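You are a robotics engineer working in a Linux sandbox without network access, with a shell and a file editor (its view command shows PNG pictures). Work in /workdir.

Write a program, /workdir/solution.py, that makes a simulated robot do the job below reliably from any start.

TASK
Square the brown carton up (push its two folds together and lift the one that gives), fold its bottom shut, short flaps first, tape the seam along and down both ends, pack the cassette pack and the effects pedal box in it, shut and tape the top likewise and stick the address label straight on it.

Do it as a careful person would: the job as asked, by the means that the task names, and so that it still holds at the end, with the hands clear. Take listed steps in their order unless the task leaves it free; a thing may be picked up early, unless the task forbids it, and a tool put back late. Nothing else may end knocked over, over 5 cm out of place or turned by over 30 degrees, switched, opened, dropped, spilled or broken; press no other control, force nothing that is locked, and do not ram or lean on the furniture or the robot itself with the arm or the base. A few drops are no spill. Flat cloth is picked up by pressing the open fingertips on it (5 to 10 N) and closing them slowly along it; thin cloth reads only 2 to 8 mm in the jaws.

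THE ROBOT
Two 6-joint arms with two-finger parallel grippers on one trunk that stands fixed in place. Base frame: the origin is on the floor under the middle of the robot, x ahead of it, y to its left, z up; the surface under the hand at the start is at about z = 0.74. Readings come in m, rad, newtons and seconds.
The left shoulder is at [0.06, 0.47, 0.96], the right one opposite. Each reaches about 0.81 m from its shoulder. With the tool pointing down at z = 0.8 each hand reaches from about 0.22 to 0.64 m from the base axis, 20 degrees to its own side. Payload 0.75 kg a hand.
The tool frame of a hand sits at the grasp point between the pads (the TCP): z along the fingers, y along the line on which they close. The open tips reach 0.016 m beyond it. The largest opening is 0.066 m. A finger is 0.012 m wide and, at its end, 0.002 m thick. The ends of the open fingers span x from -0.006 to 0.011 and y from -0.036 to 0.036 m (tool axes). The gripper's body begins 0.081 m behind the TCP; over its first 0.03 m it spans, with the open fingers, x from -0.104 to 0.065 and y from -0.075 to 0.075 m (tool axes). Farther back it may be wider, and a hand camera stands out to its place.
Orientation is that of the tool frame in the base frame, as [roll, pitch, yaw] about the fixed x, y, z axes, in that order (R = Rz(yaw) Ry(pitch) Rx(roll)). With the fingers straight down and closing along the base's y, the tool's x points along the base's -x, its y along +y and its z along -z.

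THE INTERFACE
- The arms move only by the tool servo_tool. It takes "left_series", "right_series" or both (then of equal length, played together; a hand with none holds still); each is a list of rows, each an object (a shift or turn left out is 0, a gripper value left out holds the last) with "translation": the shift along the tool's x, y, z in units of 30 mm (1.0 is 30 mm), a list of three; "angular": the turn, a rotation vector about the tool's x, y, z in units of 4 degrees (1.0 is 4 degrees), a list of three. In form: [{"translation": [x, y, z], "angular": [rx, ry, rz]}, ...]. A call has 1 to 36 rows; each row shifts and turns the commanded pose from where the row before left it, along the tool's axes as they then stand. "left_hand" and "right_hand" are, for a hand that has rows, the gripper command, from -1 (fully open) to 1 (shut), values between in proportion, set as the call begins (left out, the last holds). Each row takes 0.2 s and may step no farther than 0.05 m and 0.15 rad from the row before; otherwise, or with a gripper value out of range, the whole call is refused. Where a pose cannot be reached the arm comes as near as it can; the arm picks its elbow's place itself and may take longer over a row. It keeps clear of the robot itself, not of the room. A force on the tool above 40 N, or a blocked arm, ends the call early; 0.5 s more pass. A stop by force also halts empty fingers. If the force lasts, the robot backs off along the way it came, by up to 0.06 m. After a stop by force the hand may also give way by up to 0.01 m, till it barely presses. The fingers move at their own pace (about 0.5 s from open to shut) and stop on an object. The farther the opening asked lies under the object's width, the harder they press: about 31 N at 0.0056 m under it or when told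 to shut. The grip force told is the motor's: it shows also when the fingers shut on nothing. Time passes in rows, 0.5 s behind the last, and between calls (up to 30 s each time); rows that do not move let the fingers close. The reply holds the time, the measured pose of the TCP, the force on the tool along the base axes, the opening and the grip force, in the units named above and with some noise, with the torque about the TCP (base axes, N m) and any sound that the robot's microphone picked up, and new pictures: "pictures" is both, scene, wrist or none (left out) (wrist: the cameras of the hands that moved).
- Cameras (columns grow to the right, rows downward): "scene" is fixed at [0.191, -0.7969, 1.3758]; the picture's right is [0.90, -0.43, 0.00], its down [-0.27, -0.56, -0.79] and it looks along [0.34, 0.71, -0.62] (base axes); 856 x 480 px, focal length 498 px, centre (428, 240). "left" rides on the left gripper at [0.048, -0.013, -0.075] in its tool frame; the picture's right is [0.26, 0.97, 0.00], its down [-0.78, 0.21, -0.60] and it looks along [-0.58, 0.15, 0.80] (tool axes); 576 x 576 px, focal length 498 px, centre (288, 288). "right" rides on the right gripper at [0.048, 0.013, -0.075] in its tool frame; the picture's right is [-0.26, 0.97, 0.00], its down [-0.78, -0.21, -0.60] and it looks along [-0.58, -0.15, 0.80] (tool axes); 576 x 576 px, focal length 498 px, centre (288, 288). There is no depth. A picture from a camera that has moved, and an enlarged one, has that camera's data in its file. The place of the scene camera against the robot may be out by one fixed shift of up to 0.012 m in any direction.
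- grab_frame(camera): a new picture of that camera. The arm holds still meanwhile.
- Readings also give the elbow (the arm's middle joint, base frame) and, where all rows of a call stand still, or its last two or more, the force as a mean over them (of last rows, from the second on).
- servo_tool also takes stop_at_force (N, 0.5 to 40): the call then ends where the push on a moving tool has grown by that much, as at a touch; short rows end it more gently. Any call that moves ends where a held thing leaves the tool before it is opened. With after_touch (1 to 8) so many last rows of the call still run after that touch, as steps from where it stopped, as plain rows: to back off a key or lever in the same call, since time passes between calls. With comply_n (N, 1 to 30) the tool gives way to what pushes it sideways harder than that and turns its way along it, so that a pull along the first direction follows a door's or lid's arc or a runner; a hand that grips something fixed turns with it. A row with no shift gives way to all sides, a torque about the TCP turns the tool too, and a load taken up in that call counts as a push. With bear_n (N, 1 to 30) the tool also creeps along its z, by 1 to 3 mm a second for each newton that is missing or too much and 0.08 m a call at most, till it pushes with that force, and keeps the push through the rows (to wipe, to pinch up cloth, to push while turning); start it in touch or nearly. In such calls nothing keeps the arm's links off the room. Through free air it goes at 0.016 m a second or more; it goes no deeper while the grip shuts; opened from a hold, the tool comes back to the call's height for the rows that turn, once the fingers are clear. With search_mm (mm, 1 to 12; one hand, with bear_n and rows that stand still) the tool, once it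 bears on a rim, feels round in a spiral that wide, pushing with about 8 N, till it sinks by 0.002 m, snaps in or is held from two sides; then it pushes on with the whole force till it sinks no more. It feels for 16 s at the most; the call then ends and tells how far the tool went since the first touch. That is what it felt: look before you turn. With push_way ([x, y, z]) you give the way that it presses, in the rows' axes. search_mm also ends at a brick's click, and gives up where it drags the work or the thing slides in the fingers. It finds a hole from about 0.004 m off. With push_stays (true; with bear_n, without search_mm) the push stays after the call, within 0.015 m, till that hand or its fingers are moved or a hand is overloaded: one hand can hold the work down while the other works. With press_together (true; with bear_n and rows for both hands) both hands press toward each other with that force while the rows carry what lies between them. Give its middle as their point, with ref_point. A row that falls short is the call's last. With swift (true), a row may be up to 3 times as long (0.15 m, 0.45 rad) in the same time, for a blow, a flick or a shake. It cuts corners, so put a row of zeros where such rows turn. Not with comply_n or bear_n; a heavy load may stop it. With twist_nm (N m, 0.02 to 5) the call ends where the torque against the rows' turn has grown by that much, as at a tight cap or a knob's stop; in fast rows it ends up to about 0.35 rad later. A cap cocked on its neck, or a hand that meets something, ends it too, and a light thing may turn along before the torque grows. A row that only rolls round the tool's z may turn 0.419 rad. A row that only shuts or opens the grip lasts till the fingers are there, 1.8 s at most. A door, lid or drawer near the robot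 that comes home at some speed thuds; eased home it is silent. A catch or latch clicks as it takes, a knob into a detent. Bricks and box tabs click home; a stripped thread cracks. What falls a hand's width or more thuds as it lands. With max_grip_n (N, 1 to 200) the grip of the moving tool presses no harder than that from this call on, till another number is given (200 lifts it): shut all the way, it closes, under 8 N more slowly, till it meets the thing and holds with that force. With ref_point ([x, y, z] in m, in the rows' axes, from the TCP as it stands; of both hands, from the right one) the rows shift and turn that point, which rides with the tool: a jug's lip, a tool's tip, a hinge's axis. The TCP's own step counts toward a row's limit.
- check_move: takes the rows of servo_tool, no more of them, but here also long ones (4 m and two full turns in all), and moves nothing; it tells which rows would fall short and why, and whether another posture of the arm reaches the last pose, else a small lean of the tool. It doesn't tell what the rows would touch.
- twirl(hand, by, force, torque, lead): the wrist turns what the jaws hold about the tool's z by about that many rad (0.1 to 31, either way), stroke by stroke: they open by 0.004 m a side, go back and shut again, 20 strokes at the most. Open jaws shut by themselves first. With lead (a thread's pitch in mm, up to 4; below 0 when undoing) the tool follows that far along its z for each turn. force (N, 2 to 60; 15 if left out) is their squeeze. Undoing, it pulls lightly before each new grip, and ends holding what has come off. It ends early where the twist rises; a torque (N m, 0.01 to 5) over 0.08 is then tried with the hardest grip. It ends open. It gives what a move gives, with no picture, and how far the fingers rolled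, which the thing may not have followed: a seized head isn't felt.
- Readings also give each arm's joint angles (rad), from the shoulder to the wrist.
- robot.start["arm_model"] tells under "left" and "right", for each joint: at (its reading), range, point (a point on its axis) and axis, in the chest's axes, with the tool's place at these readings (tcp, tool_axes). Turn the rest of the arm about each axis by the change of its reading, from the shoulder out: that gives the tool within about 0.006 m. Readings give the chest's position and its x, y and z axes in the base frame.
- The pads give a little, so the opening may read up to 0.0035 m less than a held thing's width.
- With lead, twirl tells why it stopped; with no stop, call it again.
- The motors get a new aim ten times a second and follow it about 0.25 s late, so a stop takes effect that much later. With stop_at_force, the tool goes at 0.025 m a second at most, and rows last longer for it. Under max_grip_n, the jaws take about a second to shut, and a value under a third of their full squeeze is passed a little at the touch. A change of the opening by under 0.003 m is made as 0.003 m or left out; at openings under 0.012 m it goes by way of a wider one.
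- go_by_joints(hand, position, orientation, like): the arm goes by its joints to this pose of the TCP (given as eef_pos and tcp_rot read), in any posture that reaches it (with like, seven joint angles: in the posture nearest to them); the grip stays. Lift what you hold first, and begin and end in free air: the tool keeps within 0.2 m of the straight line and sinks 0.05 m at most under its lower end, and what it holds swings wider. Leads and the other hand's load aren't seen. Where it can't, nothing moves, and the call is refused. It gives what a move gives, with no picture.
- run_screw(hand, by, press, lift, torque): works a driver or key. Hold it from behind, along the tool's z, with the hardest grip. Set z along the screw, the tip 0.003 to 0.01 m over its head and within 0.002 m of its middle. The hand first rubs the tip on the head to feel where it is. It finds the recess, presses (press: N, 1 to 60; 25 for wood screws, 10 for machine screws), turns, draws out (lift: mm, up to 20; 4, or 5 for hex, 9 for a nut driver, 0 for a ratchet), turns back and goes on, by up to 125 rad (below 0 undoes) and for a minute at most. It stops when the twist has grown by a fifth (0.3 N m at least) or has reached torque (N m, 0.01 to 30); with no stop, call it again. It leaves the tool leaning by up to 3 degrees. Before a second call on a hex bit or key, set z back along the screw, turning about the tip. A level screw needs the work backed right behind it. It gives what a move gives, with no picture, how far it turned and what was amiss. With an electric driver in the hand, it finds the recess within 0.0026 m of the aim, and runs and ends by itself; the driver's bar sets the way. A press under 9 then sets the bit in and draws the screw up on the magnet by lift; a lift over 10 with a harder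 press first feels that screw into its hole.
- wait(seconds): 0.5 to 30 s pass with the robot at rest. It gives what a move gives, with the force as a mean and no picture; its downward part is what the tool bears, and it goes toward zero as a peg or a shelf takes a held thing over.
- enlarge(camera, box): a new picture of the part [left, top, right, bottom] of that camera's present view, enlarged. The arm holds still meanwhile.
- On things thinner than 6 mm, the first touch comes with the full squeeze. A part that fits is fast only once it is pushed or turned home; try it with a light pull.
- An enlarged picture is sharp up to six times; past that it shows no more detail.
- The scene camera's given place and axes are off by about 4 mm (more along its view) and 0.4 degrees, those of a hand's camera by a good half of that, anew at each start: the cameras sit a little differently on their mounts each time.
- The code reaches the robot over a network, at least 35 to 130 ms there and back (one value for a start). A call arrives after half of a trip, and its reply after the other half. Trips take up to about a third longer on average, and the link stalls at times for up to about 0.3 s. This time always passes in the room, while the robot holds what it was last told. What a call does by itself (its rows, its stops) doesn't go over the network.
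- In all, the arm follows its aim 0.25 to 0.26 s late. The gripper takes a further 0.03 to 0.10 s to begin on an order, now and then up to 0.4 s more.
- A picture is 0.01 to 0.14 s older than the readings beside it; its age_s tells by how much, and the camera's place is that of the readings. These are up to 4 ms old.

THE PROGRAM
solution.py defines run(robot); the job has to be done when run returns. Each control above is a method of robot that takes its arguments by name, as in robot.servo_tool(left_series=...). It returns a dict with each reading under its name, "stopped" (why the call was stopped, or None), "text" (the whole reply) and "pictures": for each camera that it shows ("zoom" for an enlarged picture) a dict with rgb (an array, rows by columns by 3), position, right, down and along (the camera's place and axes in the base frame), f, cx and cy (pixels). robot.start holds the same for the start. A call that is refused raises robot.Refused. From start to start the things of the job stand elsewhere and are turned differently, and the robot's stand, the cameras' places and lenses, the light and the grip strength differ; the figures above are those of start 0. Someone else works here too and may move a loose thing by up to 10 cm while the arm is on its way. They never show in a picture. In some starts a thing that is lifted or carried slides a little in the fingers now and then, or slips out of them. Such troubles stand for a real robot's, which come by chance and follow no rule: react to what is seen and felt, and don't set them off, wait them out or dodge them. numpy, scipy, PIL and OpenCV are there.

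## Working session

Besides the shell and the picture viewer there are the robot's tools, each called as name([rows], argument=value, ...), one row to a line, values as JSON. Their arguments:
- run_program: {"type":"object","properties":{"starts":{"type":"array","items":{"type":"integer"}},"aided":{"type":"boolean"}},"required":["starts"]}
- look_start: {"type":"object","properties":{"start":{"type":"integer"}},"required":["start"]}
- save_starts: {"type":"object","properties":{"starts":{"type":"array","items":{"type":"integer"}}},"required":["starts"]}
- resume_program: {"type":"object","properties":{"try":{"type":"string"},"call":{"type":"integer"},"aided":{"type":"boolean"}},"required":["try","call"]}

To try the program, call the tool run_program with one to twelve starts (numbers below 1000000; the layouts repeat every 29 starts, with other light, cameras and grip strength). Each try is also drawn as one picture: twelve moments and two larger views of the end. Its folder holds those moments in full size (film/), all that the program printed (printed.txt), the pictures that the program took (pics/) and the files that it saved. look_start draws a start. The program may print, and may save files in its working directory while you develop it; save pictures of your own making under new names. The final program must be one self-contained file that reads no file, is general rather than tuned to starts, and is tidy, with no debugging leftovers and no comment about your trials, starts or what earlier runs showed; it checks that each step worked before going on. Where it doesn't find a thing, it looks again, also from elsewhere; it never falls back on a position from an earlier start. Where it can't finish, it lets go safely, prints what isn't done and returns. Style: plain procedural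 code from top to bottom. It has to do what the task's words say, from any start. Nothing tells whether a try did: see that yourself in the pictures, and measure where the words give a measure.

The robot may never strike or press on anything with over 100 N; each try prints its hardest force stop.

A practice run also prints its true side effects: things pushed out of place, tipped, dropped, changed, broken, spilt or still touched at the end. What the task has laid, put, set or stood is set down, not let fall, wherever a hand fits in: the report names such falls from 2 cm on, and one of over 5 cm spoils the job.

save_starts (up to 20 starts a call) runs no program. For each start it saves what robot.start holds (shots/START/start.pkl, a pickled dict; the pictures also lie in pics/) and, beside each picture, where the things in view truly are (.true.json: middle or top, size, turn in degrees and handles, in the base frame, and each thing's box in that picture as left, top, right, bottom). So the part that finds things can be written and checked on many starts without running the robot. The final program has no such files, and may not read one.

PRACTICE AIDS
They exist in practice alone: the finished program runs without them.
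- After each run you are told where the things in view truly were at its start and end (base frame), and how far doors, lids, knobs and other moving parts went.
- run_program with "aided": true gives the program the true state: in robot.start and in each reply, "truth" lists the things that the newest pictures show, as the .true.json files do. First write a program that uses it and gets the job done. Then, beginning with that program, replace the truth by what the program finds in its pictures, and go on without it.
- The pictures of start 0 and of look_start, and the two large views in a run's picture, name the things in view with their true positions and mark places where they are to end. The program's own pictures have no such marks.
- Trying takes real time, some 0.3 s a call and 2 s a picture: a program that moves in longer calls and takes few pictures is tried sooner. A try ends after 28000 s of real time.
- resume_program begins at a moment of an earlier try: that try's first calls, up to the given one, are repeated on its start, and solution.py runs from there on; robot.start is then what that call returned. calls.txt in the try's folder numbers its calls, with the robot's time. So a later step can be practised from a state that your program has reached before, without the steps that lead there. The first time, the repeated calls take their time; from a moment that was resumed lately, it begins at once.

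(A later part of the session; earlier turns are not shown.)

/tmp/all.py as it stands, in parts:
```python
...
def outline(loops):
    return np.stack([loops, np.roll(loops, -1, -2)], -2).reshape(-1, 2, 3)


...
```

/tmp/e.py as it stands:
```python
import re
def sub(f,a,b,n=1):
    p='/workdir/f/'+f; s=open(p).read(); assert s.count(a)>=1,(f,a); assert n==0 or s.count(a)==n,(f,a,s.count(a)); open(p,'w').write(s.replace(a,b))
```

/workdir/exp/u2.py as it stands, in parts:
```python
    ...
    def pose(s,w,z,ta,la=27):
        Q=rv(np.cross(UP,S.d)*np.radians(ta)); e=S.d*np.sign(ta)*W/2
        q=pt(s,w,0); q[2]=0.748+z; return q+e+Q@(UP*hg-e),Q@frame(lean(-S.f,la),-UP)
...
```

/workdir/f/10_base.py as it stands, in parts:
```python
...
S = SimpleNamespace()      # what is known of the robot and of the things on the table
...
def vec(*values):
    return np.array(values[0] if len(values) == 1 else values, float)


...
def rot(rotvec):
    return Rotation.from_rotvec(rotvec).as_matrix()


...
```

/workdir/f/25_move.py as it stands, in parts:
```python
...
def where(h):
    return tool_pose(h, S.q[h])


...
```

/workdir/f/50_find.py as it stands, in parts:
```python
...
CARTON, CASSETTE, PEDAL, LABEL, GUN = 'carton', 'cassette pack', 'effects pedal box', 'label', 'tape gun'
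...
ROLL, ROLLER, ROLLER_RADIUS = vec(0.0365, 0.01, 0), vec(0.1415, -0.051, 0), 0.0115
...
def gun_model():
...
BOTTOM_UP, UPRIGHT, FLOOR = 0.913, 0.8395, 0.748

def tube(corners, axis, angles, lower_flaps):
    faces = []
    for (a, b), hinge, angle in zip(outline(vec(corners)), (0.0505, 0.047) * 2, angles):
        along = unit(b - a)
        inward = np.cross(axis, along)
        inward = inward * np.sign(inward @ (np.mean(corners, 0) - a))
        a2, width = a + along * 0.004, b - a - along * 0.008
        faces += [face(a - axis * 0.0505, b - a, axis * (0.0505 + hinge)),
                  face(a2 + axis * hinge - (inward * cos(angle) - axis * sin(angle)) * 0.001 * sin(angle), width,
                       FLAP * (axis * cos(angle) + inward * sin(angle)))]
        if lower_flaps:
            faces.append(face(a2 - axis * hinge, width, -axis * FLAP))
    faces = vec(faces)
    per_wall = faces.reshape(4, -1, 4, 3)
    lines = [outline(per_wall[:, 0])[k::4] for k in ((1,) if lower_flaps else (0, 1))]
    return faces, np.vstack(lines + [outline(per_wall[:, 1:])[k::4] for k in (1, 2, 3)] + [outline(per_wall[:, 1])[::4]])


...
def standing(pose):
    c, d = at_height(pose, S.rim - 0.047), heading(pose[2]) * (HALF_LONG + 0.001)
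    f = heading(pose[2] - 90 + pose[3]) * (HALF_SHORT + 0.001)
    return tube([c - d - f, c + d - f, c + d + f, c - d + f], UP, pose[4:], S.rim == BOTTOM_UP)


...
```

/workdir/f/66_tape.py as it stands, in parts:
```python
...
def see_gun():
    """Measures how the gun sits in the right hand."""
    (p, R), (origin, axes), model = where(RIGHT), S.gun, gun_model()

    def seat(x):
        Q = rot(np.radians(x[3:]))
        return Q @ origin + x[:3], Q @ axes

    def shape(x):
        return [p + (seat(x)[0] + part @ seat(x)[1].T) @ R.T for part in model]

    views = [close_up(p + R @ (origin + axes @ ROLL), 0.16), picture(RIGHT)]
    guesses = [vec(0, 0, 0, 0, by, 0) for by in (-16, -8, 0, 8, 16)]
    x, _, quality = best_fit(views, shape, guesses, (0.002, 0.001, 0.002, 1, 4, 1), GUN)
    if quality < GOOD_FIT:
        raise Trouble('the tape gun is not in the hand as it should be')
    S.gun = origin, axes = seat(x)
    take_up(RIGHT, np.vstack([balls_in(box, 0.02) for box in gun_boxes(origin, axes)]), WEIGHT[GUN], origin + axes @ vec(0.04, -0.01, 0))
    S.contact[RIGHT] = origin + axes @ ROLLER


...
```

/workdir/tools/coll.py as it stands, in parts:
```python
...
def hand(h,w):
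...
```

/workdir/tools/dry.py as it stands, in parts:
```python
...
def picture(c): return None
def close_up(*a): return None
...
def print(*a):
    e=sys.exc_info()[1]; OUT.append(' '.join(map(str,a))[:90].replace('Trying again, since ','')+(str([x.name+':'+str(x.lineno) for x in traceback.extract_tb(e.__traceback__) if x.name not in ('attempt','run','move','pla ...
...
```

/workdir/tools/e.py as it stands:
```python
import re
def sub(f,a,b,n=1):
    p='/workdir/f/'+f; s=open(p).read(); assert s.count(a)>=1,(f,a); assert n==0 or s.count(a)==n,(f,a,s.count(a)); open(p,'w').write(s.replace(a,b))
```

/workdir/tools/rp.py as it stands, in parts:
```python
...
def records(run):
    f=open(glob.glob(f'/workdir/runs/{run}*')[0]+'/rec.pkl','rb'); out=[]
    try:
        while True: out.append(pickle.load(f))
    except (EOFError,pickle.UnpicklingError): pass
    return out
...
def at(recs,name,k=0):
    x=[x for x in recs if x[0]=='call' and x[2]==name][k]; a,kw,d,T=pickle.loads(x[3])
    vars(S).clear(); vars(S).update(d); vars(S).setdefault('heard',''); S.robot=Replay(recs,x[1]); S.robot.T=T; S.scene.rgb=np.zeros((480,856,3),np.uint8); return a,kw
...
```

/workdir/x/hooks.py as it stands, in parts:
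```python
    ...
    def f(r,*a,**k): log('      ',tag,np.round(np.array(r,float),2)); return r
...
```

View /workdir/view/a.png

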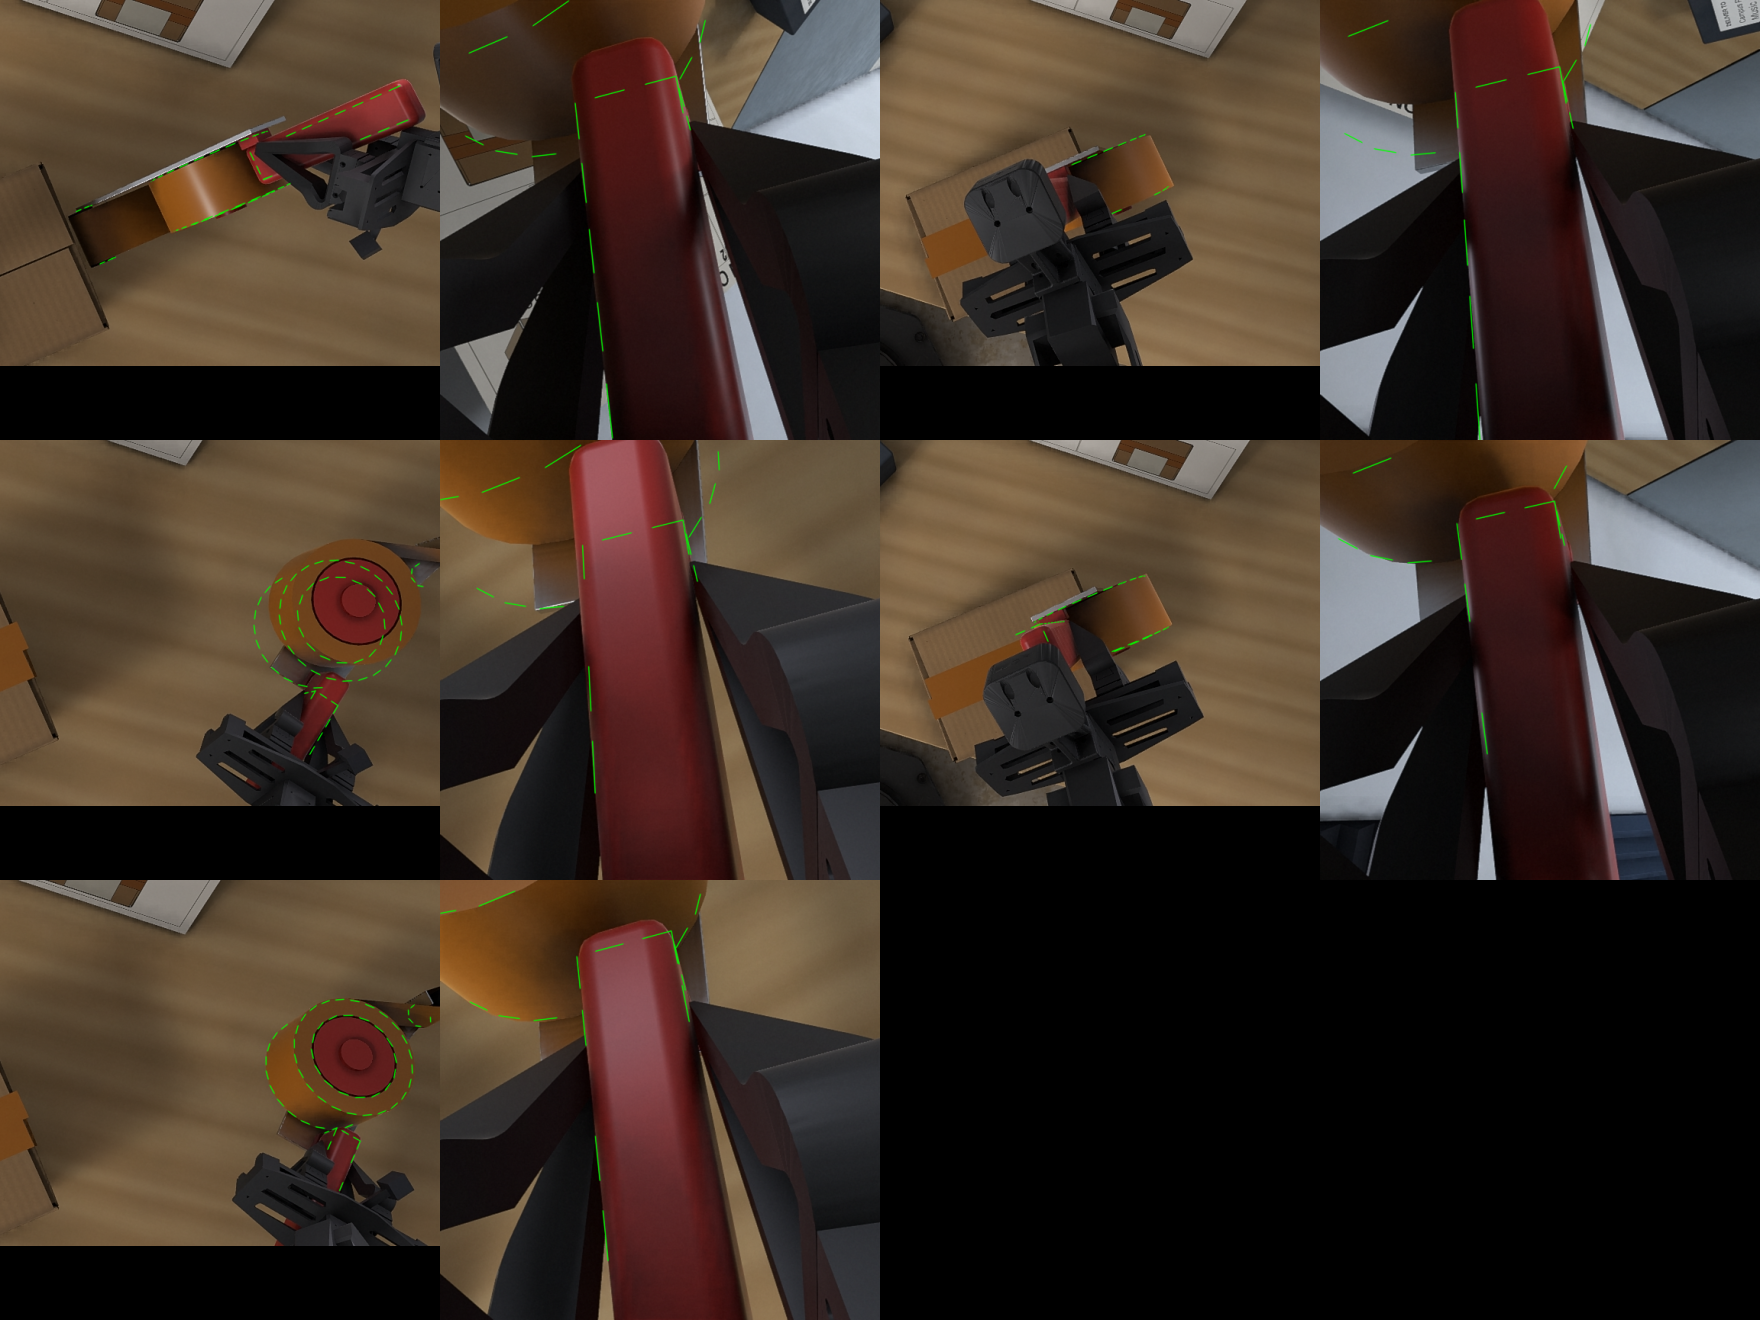

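```bash
cd /workdir; cat > /tmp/g.py <<'E'
exec(open('/workdir/tools/rp.py').read())
import sys
def see_gun2():
    (p, R), (origin, axes), model = where(RIGHT), S.gun, gun_model()
    def seat(x):
        Q = rot(np.radians(x[3:]))
        return Q @ (origin + axes @ x[:3]), Q @ axes
    def shape(x):
        return [p + (seat(x)[0] + part @ seat(x)[1].T) @ R.T for part in model]
    views = [close_up(p + R @ (origin + axes @ ROLL), 0.16), picture(RIGHT)]
    guesses = [vec(slid, 0, 0, 0, by, 0) for slid in (-0.008, 0, 0.008, 0.016, 0.024) for by in (-16, -8, 0, 8, 16)]
    x, _, quality = best_fit(views, shape, guesses, (0.003, 0.001, 0.002, 1, 4, 1), GUN)
    S.gun=seat(x); S.qq=quality
_bf=best_fit
def best_fit(*a):
    r=_bf(*a); S.qq=r[2]; return r
for run in sys.argv[1:]:
    recs=records(run)
    ks=[x[1] for x in recs if x[0]=='call' and x[2]=='see_gun']
    for k in range(len(ks)):
        out=[]
        for fn in (see_gun,see_gun2):
            at(recs,'see_gun',k); t0=time.time()
            try: fn()
            except Trouble: pass
            p,R=where(RIGHT); t=S.robot.T.get('red tape gun')
            out.append(f"psi {np.degrees(np.arctan2(S.gun[1][2,0],abs(S.gun[1][0,0]))):.0f} q{S.qq:.2f} err {((p+R@S.gun[0]-t['centre'])*1000).round()} {time.time()-t0:.1f}s"); 
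            r=S.gun[0]+S.gun[1]@ROLLER
            if fn is see_gun: r0=r
        print(run,ks[k],' | '.join(out),'droller',((r-r0)*1000).round(),flush=True)
E
(python3 /tmp/g.py 126_start48 126_start47 126_start50 126_start51 > /tmp/o1 &  python3 /tmp/g.py 126_start52 123_start43 123_start44 123_start46 > /tmp/o2; wait); cat /tmp/o1 /tmp/o2 | cut -c5-
```

```text
start48 315 psi 48 q0.44 err [6. 4. 3.] 0.6s | psi 48 q0.44 err [5. 4. 3.] 1.5s droller [ 1. -1. -1.]
start48 320 psi 52 q0.35 err [ 3.  5. -1.] 0.4s | psi 52 q0.35 err [ 3.  5. -1.] 1.2s droller [ 0. -0. -0.]
start48 325 psi 52 q0.29 err [6. 3. 4.] 0.5s | psi 52 q0.32 err [ 3.  5. -1.] 1.4s droller [ 4. -0.  4.]
start48 353 psi 55 q0.27 err [-2. 10. 15.] 0.3s | psi 54 q0.34 err [ 3.  5. -2.] 0.7s droller [12. -1. 14.]
start48 357 psi 58 q0.13 err [-14.  10.  -4.] 0.4s | psi 52 q0.41 err [5. 5. 2.] 1.3s droller [28. -1.  4.]
start48 429 psi 45 q0.43 err [6. 4. 3.] 0.4s | psi 45 q0.43 err [7. 4. 3.] 1.5s droller [-0.  0.  0.]
start48 433 psi 44 q0.29 err [ 5.  6. -0.] 0.5s | psi 44 q0.29 err [ 4.  5. -1.] 1.2s droller [ 1. -0.  0.]
start48 437 psi 43 q0.30 err [5. 5. 1.] 0.4s | psi 43 q0.31 err [ 5.  5. -0.] 1.2s droller [0. 0. 1.]
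start48 467 psi 43 q0.33 err [ 4.  5. -1.] 0.3s | psi 44 q0.33 err [ 5.  4. -1.] 0.9s droller [ 1. -3.  2.]
start48 473 psi 54 q0.43 err [6. 4. 1.] 0.4s | psi 53 q0.42 err [7. 4. 1.] 1.3s droller [ 1.  1. -1.]
start47 338 psi 40 q0.47 err [-5. -2. -1.] 0.5s | psi 40 q0.47 err [-5. -2. -1.] 1.4s droller [ 0. -0. -0.]
start47 344 psi 40 q0.34 err [-4. -2. -0.] 0.4s | psi 40 q0.35 err [-4. -2. -0.] 1.2s droller [-1.  1.  0.]
start47 349 psi 40 q0.36 err [-3. -2. -1.] 0.5s | psi 41 q0.36 err [-4. -2. -1.] 1.2s droller [0. 0. 1.]
start47 377 psi 39 q0.30 err [-3. -2. -1.] 0.4s | psi 39 q0.30 err [-2. -2. -1.] 0.9s droller [ 1. -2.  1.]
start47 382 psi 42 q0.43 err [-4. -2. -0.] 0.4s | psi 42 q0.43 err [-4. -2. -0.] 1.1s droller [-0.  0. -0.]
start47 653 psi 45 q0.45 err [-4. -2. -1.] 0.4s | psi 45 q0.45 err [-4. -2. -1.] 1.3s droller [-0.  0. -1.]
start47 657 psi 48 q0.29 err [-3. -2. -0.] 0.5s | psi 48 q0.29 err [-3. -2. -0.] 1.3s droller [ 0.  1. -0.]
start47 661 psi 48 q0.37 err [-4. -3. -0.] 0.4s | psi 48 q0.37 err [-4. -3. -0.] 1.1s droller [ 0.  0. -0.]
start47 691 psi 47 q0.30 err [-4. -1.  0.] 0.4s | psi 47 q0.30 err [-4. -2.  0.] 1.1s droller [ 0. -0. -0.]
start47 698 psi 53 q0.44 err [-4. -2. -1.] 0.5s | psi 53 q0.44 err [-4. -2. -0.] 1.4s droller [ 0. -0. -0.]
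start50 335 psi 44 q0.39 err [15.  9. -0.] 0.4s | psi 44 q0.40 err [15.  9. -0.] 1.1s droller [ 1.  0. -1.]
start50 339 psi 54 q0.24 err [16. 10. -2.] 0.4s | psi 54 q0.24 err [16. 10. -2.] 1.1s droller [-0. -1.  0.]
start50 345 psi 49 q0.30 err [12.  9. -2.] 0.6s | psi 49 q0.30 err [12.  9. -2.] 1.6s droller [-0. -0. -0.]
start50 375 psi 49 q0.25 err [10.  5.  1.] 0.4s | psi 49 q0.26 err [10.  5.  1.] 1.1s droller [ 0.  0. -0.]
start50 382 psi 53 q0.41 err [16.  8. -2.] 0.4s | psi 53 q0.41 err [16.  8. -2.] 1.1s droller [-0.  0.  0.]
start50 657 psi 52 q0.41 err [16.  7. -2.] 0.4s | psi 52 q0.40 err [16.  7. -2.] 1.0s droller [ 1. -0. -0.]
start50 663 psi 54 q0.31 err [14.  9. -2.] 0.4s | psi 54 q0.31 err [16.  9. -3.] 1.2s droller [ 0. -2.  3.]
start50 668 psi 50 q0.30 err [12.  9. -1.] 0.9s | psi 50 q0.29 err [12.  9. -1.] 1.6s droller [-0.  1. -0.]
start50 699 psi 54 q0.29 err [11.  5. -1.] 0.3s | psi 54 q0.29 err [11.  5. -1.] 1.0s droller [ 0. -0.  0.]
start50 706 psi 53 q0.42 err [17.  7. -2.] 0.5s | psi 53 q0.42 err [17.  7. -1.] 1.3s droller [-0. -1.  1.]
start51 328 psi 49 q0.41 err [ 7.  2. -0.] 0.5s | psi 49 q0.41 err [7. 2. 0.] 1.8s droller [-0.  0. -0.]
start51 333 psi 53 q0.30 err [5. 4. 1.] 0.4s | psi 53 q0.29 err [6. 4. 0.] 1.2s droller [-0. -0.  1.]
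start51 337 psi 52 q0.31 err [5. 4. 1.] 0.6s | psi 52 q0.31 err [6. 5. 0.] 1.6s droller [ 0. -0.  0.]
start51 366 psi 52 q0.33 err [1. 2. 2.] 0.6s | psi 52 q0.34 err [1. 3. 3.] 1.2s droller [-1.  2. -1.]
start51 372 psi 52 q0.37 err [ 7.  5. -1.] 0.5s | psi 52 q0.36 err [ 7.  5. -0.] 1.4s droller [ 1. -0. -0.]
start51 644 psi 46 q0.42 err [7. 3. 1.] 0.4s | psi 45 q0.42 err [7. 3. 1.] 1.2s droller [ 1. -0. -1.]
start51 650 psi 47 q0.34 err [4. 3. 1.] 0.2s | psi 51 q0.34 err [ 8.  5. -2.] 1.0s droller [-7. -3. 12.]
start51 654 psi 46 q0.29 err [5. 5. 0.] 0.6s | psi 46 q0.29 err [6. 5. 0.] 1.6s droller [ 0. -0. -0.]
start51 686 psi 48 q0.38 err [2. 2. 2.] 0.4s | psi 48 q0.38 err [2. 2. 2.] 1.2s droller [ 0. -0.  0.]
start51 693 psi 53 q0.39 err [7. 4. 1.] 0.6s | psi 52 q0.38 err [7. 4. 1.] 1.6s droller [ 1.  0. -1.]
start52 346 psi 40 q0.42 err [ 1. -1.  3.] 0.6s | psi 41 q0.41 err [ 1. -1.  2.] 1.2s droller [-2.  1.  2.]
start52 351 psi 41 q0.31 err [-1. -1.  2.] 0.4s | psi 41 q0.31 err [-1. -1.  2.] 1.1s droller [ 0.  0. -0.]
start52 356 psi 41 q0.30 err [ 1. -2.  2.] 0.4s | psi 41 q0.30 err [ 1. -2.  2.] 1.5s droller [ 0. -0. -0.]
start52 385 psi 40 q0.27 err [-2.  0.  3.] 0.4s | psi 40 q0.28 err [-1.  0.  3.] 1.1s droller [-0.  1.  0.]
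start52 390 psi 50 q0.42 err [ 1. -2.  2.] 0.5s | psi 50 q0.41 err [ 1. -2.  1.] 1.3s droller [-0. -1.  0.]
start52 709 psi 42 q0.42 err [ 1. -1.  3.] 0.4s | psi 42 q0.42 err [ 1. -1.  3.] 1.1s droller [-1.  1.  1.]
start52 713 psi 42 q0.28 err [-1. -1.  2.] 0.5s | psi 42 q0.28 err [-2. -2.  2.] 0.9s droller [-1.  0. -0.]
start52 719 psi 42 q0.32 err [ 1. -2.  2.] 0.4s | psi 42 q0.32 err [ 1. -2.  2.] 1.2s droller [-0. -1.  1.]
start52 753 psi 41 q0.25 err [-1. -2.  1.] 0.4s | psi 41 q0.26 err [-0. -2.  1.] 0.7s droller [ 0. -1.  1.]
start52 758 psi 52 q0.42 err [ 1. -2.  3.] 0.4s | psi 52 q0.42 err [ 1. -2.  3.] 1.1s droller [-1.  0.  0.]
start43 379 psi 40 q0.40 err [5. 6. 4.] 0.4s | psi 39 q0.40 err [5. 5. 4.] 1.0s droller [ 0.  1. -1.]
start43 384 psi 41 q0.40 err [3. 5. 3.] 0.4s | psi 40 q0.41 err [3. 4. 4.] 1.0s droller [ 0. -0. -1.]
start43 388 psi 40 q0.32 err [5. 5. 5.] 0.3s | psi 40 q0.32 err [5. 5. 5.] 0.7s droller [-0.  0. -0.]
start43 416 psi 39 q0.41 err [2. 4. 3.] 0.4s | psi 39 q0.41 err [2. 4. 3.] 1.1s droller [-0.  1.  0.]
start43 420 psi 44 q0.40 err [5. 5. 5.] 0.3s | psi 44 q0.40 err [5. 5. 4.] 1.0s droller [ 0. -0.  0.]
start43 709 psi 42 q0.41 err [5. 5. 5.] 0.3s | psi 42 q0.40 err [5. 5. 4.] 1.0s droller [-0.  0.  1.]
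start43 712 psi 43 q0.39 err [4. 5. 4.] 0.4s | psi 43 q0.39 err [4. 5. 4.] 1.2s droller [-0.  0. -0.]
start43 716 psi 42 q0.32 err [6. 4. 5.] 0.3s | psi 46 q0.30 err [9. 7. 4.] 0.6s droller [-7. -2. 10.]
start43 746 psi 43 q0.42 err [2. 4. 3.] 0.4s | psi 42 q0.42 err [2. 4. 3.] 1.1s droller [ 0.  1. -1.]
start43 750 psi 50 q0.41 err [5. 5. 5.] 0.4s | psi 50 q0.41 err [5. 5. 5.] 1.3s droller [-0.  0.  1.]
start44 313 psi 41 q0.42 err [-2. -1.  0.] 0.5s | psi 41 q0.42 err [-2. -0. -1.] 1.4s droller [-1.  1.  1.]
start44 319 psi 41 q0.32 err [-2. -1.  1.] 0.4s | psi 41 q0.32 err [-2. -1.  1.] 1.1s droller [ 0. -0. -0.]
start44 324 psi 41 q0.34 err [-3. -1.  1.] 0.5s | psi 41 q0.34 err [-3. -1.  1.] 1.4s droller [-0.  0. -0.]
start44 356 psi 40 q0.30 err [-3. -1.  1.] 0.4s | psi 39 q0.29 err [-1. -2.  0.] 1.2s droller [ 3. -6.  2.]
start44 361 psi 54 q0.45 err [-3. -1.  1.] 0.5s | psi 54 q0.45 err [-3. -1.  0.] 1.4s droller [-1.  0.  0.]
start44 661 psi 53 q0.46 err [-3. -1.  1.] 0.5s | psi 53 q0.45 err [-3. -1.  0.] 1.4s droller [-0. -0.  0.]
start44 665 psi 52 q0.33 err [-3. -2.  1.] 0.4s | psi 53 q0.33 err [-2. -2.  1.] 1.0s droller [-1. -1.  1.]
start44 670 psi 52 q0.33 err [-2. -0.  1.] 0.5s | psi 52 q0.34 err [-2. -1.  1.] 1.4s droller [-0.  0. -0.]
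start44 701 psi 56 q0.32 err [-3. -1.  3.] 0.4s | psi 56 q0.33 err [-2. -1.  3.] 1.1s droller [ 0. -0.  0.]
start44 706 psi 53 q0.43 err [-2. -1. -1.] 0.5s | psi 53 q0.43 err [-3. -1. -1.] 1.7s droller [-0.  0. -0.]
start46 396 psi 50 q0.43 err [-3. -5.  3.] 0.7s | psi 50 q0.42 err [-3. -4.  2.] 1.8s droller [-0.  0.  1.]
start46 401 psi 52 q0.30 err [-5.  0.  2.] 0.4s | psi 52 q0.30 err [-5.  0.  2.] 1.2s droller [ 0.  0. -0.]
start46 405 psi 51 q0.29 err [-5. -2.  3.] 0.6s | psi 51 q0.29 err [-5. -2.  4.] 1.6s droller [-0. -0. -1.]
start46 434 psi 52 q0.27 err [-5. -1. -0.] 0.4s | psi 52 q0.28 err [-6.  1.  1.] 1.0s droller [-2.  4. -3.]
start46 440 psi 52 q0.44 err [-3. -4.  2.] 0.6s | psi 52 q0.44 err [-3. -4.  3.] 1.7s droller [ 0. -0.  0.]
start46 695 psi 49 q0.43 err [-4. -4.  2.] 0.5s | psi 49 q0.44 err [-3. -3.  2.] 1.5s droller [ 1. -0. -0.]
start46 698 psi 51 q0.31 err [-6. -1.  2.] 0.5s | psi 52 q0.30 err [-6. -1.  2.] 1.2s droller [-0. -0.  0.]
start46 704 psi 52 q0.32 err [-4. -3.  4.] 0.5s | psi 52 q0.32 err [-5. -3.  5.] 1.1s droller [-0.  0. -0.]
start46 735 psi 52 q0.30 err [-6.  1.  2.] 0.3s | psi 52 q0.31 err [-6.  1.  2.] 0.7s droller [ 0.  0. -1.]
start46 740 psi 52 q0.44 err [-3. -4.  2.] 0.5s | psi 52 q0.44 err [-3. -4.  2.] 1.4s droller [ 0. -0.  0.]
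```

```bash
cd /workdir; python3 - <<'E'
exec(open('/workdir/tools/e.py').read())
sub('f/66_tape.py','''    """Measures how the gun sits in the right hand."""''','''    """Measures how the gun sits in the right hand: it droops between the fingers, and may slide along its handle."""''')
sub('f/66_tape.py','''        return Q @ origin + x[:3], Q @ axes
''','''        return Q @ (origin + axes @ x[:3]), Q @ axes
''')
sub('f/66_tape.py','''    guesses = [vec(0, 0, 0, 0, by, 0) for by in (-16, -8, 0, 8, 16)]
    x, _, quality = best_fit(views, shape, guesses, (0.002, 0.001, 0.002, 1, 4, 1), GUN)
''','''    fits = [best_fit(views, shape, [vec(slid, 0, 0, 0, droop, 0) for droop in (-16, -8, 0, 8, 16)],
                     (0.002, 0.001, 0.002, 1, 4, 1), GUN) for slid in (0, -0.007, 0.007, 0.014, 0.021)]
    x, _, quality = max(fits, key=lambda found: found[1] - 100 * abs(found[0][0]))
''')
sub('f/50_find.py','''def tube(corners, axis, angles, lower_flaps):
''','''def tube(corners, axis, angles, lower_flaps, taped=False):
''')
sub('f/50_find.py','''    per_wall = faces.reshape(4, -1, 4, 3)
    lines = [outline(per_wall[:, 0])[k::4] for k in ((1,) if lower_flaps else (0, 1))]
    return faces, np.vstack(lines + [outline(per_wall[:, 1:])[k::4] for k in (1, 2, 3)] + [outline(per_wall[:, 1])[::4]])
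''','''    walls, upper, lower = np.split(faces.reshape(4, -1, 4, 3), (1, 2), 1)
    edges = (walls, (1,) if lower_flaps else (0, 1)), (upper, (0, 1, 3) if taped else range(4)), (lower, (1, 2, 3))
    return faces, np.vstack([outline(part)[k::4] for part, sides in edges for k in sides])
''')
sub('f/50_find.py','''UP, pose[4:], S.rim == BOTTOM_UP)''','''UP, pose[4:], S.rim == BOTTOM_UP, S.rim in S.taped)''')
E
cat > /tmp/g.py <<'E'
exec(open('/workdir/tools/rp.py').read())
import sys
_bf=best_fit
def best_fit(*a):
    r=_bf(*a); S.ff.append(r); return r
for run in sys.argv[1:]:
    recs=records(run)
    ks=[x[1] for x in recs if x[0]=='call' and x[2]=='see_gun']
    for k in range(len(ks)):
        at(recs,'see_gun',k); S.ff=[]
        try: see_gun()
        except Trouble: pass
        p,R=where(RIGHT); t=S.robot.T.get('red tape gun')
        print(run,ks[k],f"psi {np.degrees(np.arctan2(S.gun[1][2,0],abs(S.gun[1][0,0]))):.0f} err {((p+R@S.gun[0]-t['centre'])*1000).round()}",' '.join(f'{f[0][0]*1000:.0f}/{f[0][4]:.0f}:{f[1]:.1f}' for f in S.ff),flush=True)
E
(python3 /tmp/g.py 126_start48 126_start51 > /tmp/o1 &  python3 /tmp/g.py 123_start43 123_start44 > /tmp/o2; wait); cat /tmp/o1 /tmp/o2 | cut -c5-
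```

```text
start48 315 psi 48 err [6. 4. 3.] 4/-8:30.9
start48 320 psi 52 err [ 3.  5. -1.] -1/-3:8.0
start48 325 psi 52 err [6. 3. 4.] -1/0:11.8
start48 353 psi 55 err [-2. 10. 15.] 2/-3:4.8
start48 357 psi 58 err [-14.  10.  -4.] -2/-3:6.0
start48 429 psi 45 err [6. 4. 3.] 1/-5:30.0
start48 433 psi 44 err [ 5.  6. -0.] -3/1:8.3
start48 437 psi 43 err [5. 5. 1.] 3/0:13.7
start48 467 psi 43 err [ 4.  5. -1.] 4/-0:8.0
start48 473 psi 54 err [6. 4. 1.] 4/-10:30.6
start51 328 psi 49 err [ 7.  2. -0.] 2/-9:25.1
start51 333 psi 53 err [5. 4. 1.] 2/-4:5.3
start51 337 psi 52 err [5. 4. 1.] -0/1:20.7
start51 366 psi 52 err [1. 2. 2.] 1/-1:11.4
start51 372 psi 52 err [ 7.  5. -1.] -2/0:25.6
start51 644 psi 46 err [7. 3. 1.] 1/-5:24.8
start51 650 psi 47 err [4. 3. 1.] 1/-2:4.7
start51 654 psi 46 err [5. 5. 0.] 1/1:18.4
start51 686 psi 48 err [2. 2. 2.] 1/-1:10.6
start51 693 psi 53 err [7. 4. 1.] 1/-5:27.0
start43 379 psi 40 err [5. 6. 4.] 1/0:24.2
start43 384 psi 41 err [3. 5. 3.] -1/-1:27.1
start43 388 psi 40 err [5. 5. 5.] -1/1:4.9
start43 416 psi 39 err [2. 4. 3.] 1/1:27.9
start43 420 psi 44 err [5. 5. 5.] 2/-5:23.7
start43 709 psi 42 err [5. 5. 5.] 3/-2:24.8
start43 712 psi 43 err [4. 5. 4.] -2/-1:26.6
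start43 716 psi 42 err [6. 4. 5.] -1/1:4.7
start43 746 psi 43 err [2. 4. 3.] 2/-0:28.6
start43 750 psi 50 err [5. 5. 5.] 3/-7:24.9
start44 313 psi 41 err [-2. -1.  0.] 1/-1:30.0
start44 319 psi 41 err [-2. -1.  1.] -2/-0:10.5
start44 324 psi 41 err [-3. -1.  1.] 0/0:15.9
start44 356 psi 40 err [-3. -1.  1.] 1/1:9.4
start44 361 psi 54 err [-3. -1.  1.] 6/-14:34.4
start44 661 psi 53 err [-3. -1.  1.] 3/-13:34.3
start44 665 psi 52 err [-3. -2.  1.] -1/0:6.6
start44 670 psi 52 err [-2. -0.  1.] -1/0:14.2
start44 701 psi 56 err [-3. -1.  3.] 2/-4:8.6
start44 706 psi 53 err [-2. -1. -1.] 1/3:32.2Traceback (most recent call last):
  File "<stdin>", line 2, in <module>
  File "<string>", line 3, in sub
FileNotFoundError: [Errno 2] No such file or directory: '/workdir/f/f/66_tape.py'
```

```bash
cd /workdir; cat tools/e.py; python3 - <<'E'
exec(open('/workdir/tools/e.py').read())
sub('66_tape.py','''    """Measures how the gun sits in the right hand."""''','''    """Measures how the gun sits in the right hand: it droops between the fingers, and may slide along its handle."""''')
sub('66_tape.py','''        return Q @ origin + x[:3], Q @ axes
''','''        return Q @ (origin + axes @ x[:3]), Q @ axes
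''')
sub('66_tape.py','''    guesses = [vec(0, 0, 0, 0, by, 0) for by in (-16, -8, 0, 8, 16)]
    x, _, quality = best_fit(views, shape, guesses, (0.002, 0.001, 0.002, 1, 4, 1), GUN)
''','''    fits = [best_fit(views, shape, [vec(slid, 0, 0, 0, droop, 0) for droop in (-16, -8, 0, 8, 16)],
                     (0.002, 0.001, 0.002, 1, 4, 1), GUN) for slid in (0, -0.007, 0.007, 0.014, 0.021)]
    x, _, quality = max(fits, key=lambda found: found[1] - 100 * abs(found[0][0]))
''')
sub('50_find.py','''def tube(corners, axis, angles, lower_flaps):
''','''def tube(corners, axis, angles, lower_flaps, taped=False):
''')
sub('50_find.py','''    per_wall = faces.reshape(4, -1, 4, 3)
    lines = [outline(per_wall[:, 0])[k::4] for k in ((1,) if lower_flaps else (0, 1))]
    return faces, np.vstack(lines + [outline(per_wall[:, 1:])[k::4] for k in (1, 2, 3)] + [outline(per_wall[:, 1])[::4]])
''','''    walls, upper, lower = np.split(faces.reshape(4, -1, 4, 3), (1, 2), 1)
    edges = (walls, (1,) if lower_flaps else (0, 1)), (upper, (0, 1, 3) if taped else range(4)), (lower, (1, 2, 3))
    return faces, np.vstack([outline(part)[k::4] for part, sides in edges for k in sides])
''')
sub('50_find.py','''UP, pose[4:], S.rim == BOTTOM_UP)''','''UP, pose[4:], S.rim == BOTTOM_UP, S.rim in S.taped)''')
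E
(python3 /tmp/g.py 126_start48 126_start51 > /tmp/o1 &  python3 /tmp/g.py 123_start43 123_start44 > /tmp/o2; wait); cat /tmp/o1 /tmp/o2 | cut -c5-
```

```text
import re
def sub(f,a,b,n=1):
    p='/workdir/f/'+f; s=open(p).read(); assert s.count(a)>=1,(f,a); assert n==0 or s.count(a)==n,(f,a,s.count(a)); open(p,'w').write(s.replace(a,b))
start48 315 psi 48 err [5. 4. 3.] 2/-9:30.8 1/-8:31.0 2/-8:30.2 2/-8:29.9 17/-27:5.7
start48 320 psi 52 err [ 3.  5. -1.] -1/-3:8.2 -2/-3:6.7 5/-3:6.4 14/-3:5.9 20/-3:6.1
start48 325 psi 52 err [ 3.  5. -0.] 1/-0:12.3 -7/0:12.1 5/0:13.5 7/1:12.8 22/0:9.8
start48 353 psi 52 err [ 2.  5. -0.] 1/1:4.9 -6/0:4.9 7/1:5.0 16/-0:7.1 19/-4:6.9
start48 357 psi 52 err [5. 5. 2.] -2/-3:5.8 -2/-4:5.8 18/2:30.4 19/2:30.9 19/2:30.9
start48 429 psi 45 err [7. 4. 2.] 1/-5:30.1 1/-5:30.0 2/-5:30.3 2/-5:29.6 20/-26:5.2
start48 433 psi 44 err [ 5.  6. -1.] -1/1:8.4 -5/1:7.5 2/1:8.3 14/1:6.8 21/1:6.8
start48 437 psi 43 err [5. 5. 0.] 5/0:13.9 -7/-1:12.0 6/-1:13.9 8/-1:14.0 18/-1:10.9
start48 467 psi 44 err [ 5.  4. -2.] 3/-2:7.6 -9/-0:6.8 6/-0:8.0 10/-0:7.3 20/-0:6.7
start48 473 psi 54 err [6. 4. 2.] 1/-10:30.1 1/-10:30.6 2/-10:30.2 4/-10:27.2 21/-21:9.6
start51 328 psi 50 err [6. 2. 0.] 0/-9:24.7 1/-9:25.1 1/-9:24.5 2/-9:22.4 20/-8:5.6
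start51 333 psi 53 err [5. 3. 1.] 2/-3:5.3 -9/-2:3.5 7/-9:5.0 11/-11:4.9 20/-18:2.6
start51 337 psi 52 err [5. 4. 1.] 1/1:20.7 0/1:20.3 2/1:20.2 6/1:19.3 24/0:11.7
start51 366 psi 52 err [0. 3. 3.] -1/-1:11.4 -2/-1:11.5 1/-0:11.0 13/-2:8.0 22/-4:5.6
start51 372 psi 52 err [ 7.  5. -1.] 2/0:25.6 0/0:25.1 2/-0:25.7 11/-18:8.3 15/-21:8.0
start51 644 psi 45 err [7. 3. 1.] 1/-5:24.9 0/-5:25.0 1/-5:25.3 2/-5:25.0 14/-23:6.8
start51 650 psi 50 err [ 9.  5. -2.] 1/-1:4.7 -7/15:3.2 4/-5:5.2 14/-16:3.3 21/-18:2.1
start51 654 psi 46 err [ 6.  5. -0.] 2/1:18.3 1/1:17.8 2/1:18.5 7/1:17.2 20/1:11.4
start51 686 psi 48 err [2. 3. 2.] 0/-2:10.6 -2/-2:8.1 2/-1:9.5 13/-3:4.0 20/-21:3.6
start51 693 psi 53 err [7. 4. 1.] 1/-5:27.2 0/-5:26.5 1/-5:27.0 14/-3:8.3 15/-3:7.9
start43 379 psi 39 err [5. 6. 4.] -1/0:24.2 -1/1:24.3 0/1:23.0 3/-1:22.3 20/-1:6.5
start43 384 psi 41 err [3. 5. 3.] -1/-1:27.1 -1/-1:27.1 -1/-1:27.1 14/-21:7.5 21/5:5.6
start43 388 psi 40 err [5. 5. 5.] -1/1:5.0 -3/1:4.8 1/-1:3.6 14/-3:2.8 22/-5:3.1
start43 416 psi 39 err [2. 4. 3.] 1/0:27.7 1/0:27.7 1/1:27.7 2/1:27.3 19/-1:5.8
start43 420 psi 44 err [5. 5. 3.] 2/-5:23.4 1/-5:23.1 3/-5:23.6 5/-5:22.0 22/-5:6.1
start43 709 psi 42 err [4. 5. 6.] 0/-2:24.6 -0/-2:25.0 1/-2:24.4 3/-3:21.8 24/14:5.1
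start43 712 psi 43 err [4. 5. 4.] -1/-1:26.5 -1/-0:26.3 -0/-1:26.7 15/21:6.3 19/-15:6.8
start43 716 psi 45 err [8. 7. 4.] 0/-2:5.0 -3/1:4.4 4/-7:3.9 13/-3:2.3 21/-2:2.3
start43 746 psi 42 err [3. 5. 3.] 2/-0:28.5 2/-1:28.8 3/-0:28.9 3/0:28.1 17/-11:8.9
start43 750 psi 50 err [4. 5. 5.] 1/-7:25.2 1/-7:24.9 2/-7:24.8 5/-7:23.0 22/-8:7.0
start44 313 psi 41 err [-2. -1. -0.] 0/-1:30.1 0/-1:30.0 1/-1:29.8 2/1:28.1 21/5:6.9
start44 319 psi 41 err [-3. -1.  1.] -1/-0:10.4 -1/-0:10.4 7/1:8.2 15/-0:7.3 21/1:7.7
start44 324 psi 41 err [-3. -0.  0.] 0/-0:15.8 -8/-0:13.0 1/0:16.2 12/0:12.4 21/0:11.8
start44 356 psi 39 err [-3. -1.  3.] 1/2:8.8 -6/1:7.7 5/1:8.9 15/2:8.3 20/2:7.9
start44 361 psi 54 err [-3. -1.  0.] 3/-14:34.4 3/-14:34.3 3/-14:34.1 3/-15:34.0 22/-12:6.4
start44 661 psi 53 err [-3. -1.  1.] 3/-13:34.1 3/-13:34.1 3/-13:34.1 3/-13:33.8 22/-12:7.1
start44 665 psi 53 err [-2. -2.  1.] -1/0:6.6 -2/0:6.6 1/0:6.5 14/-0:4.6 22/-0:4.7
start44 670 psi 52 err [-2. -1.  1.] 0/0:14.6 -7/0:12.4 1/0:14.4 13/0:11.8 20/0:11.3
start44 701 psi 56 err [-3. -1.  3.] -1/-4:8.6 -5/-3:6.8 5/-3:7.6 13/-3:7.0 21/-3:6.7
start44 706 psi 52 err [-2. -1. -1.] 3/3:32.0 3/3:32.1 3/3:32.2 4/3:32.0 22/6:8.5
```

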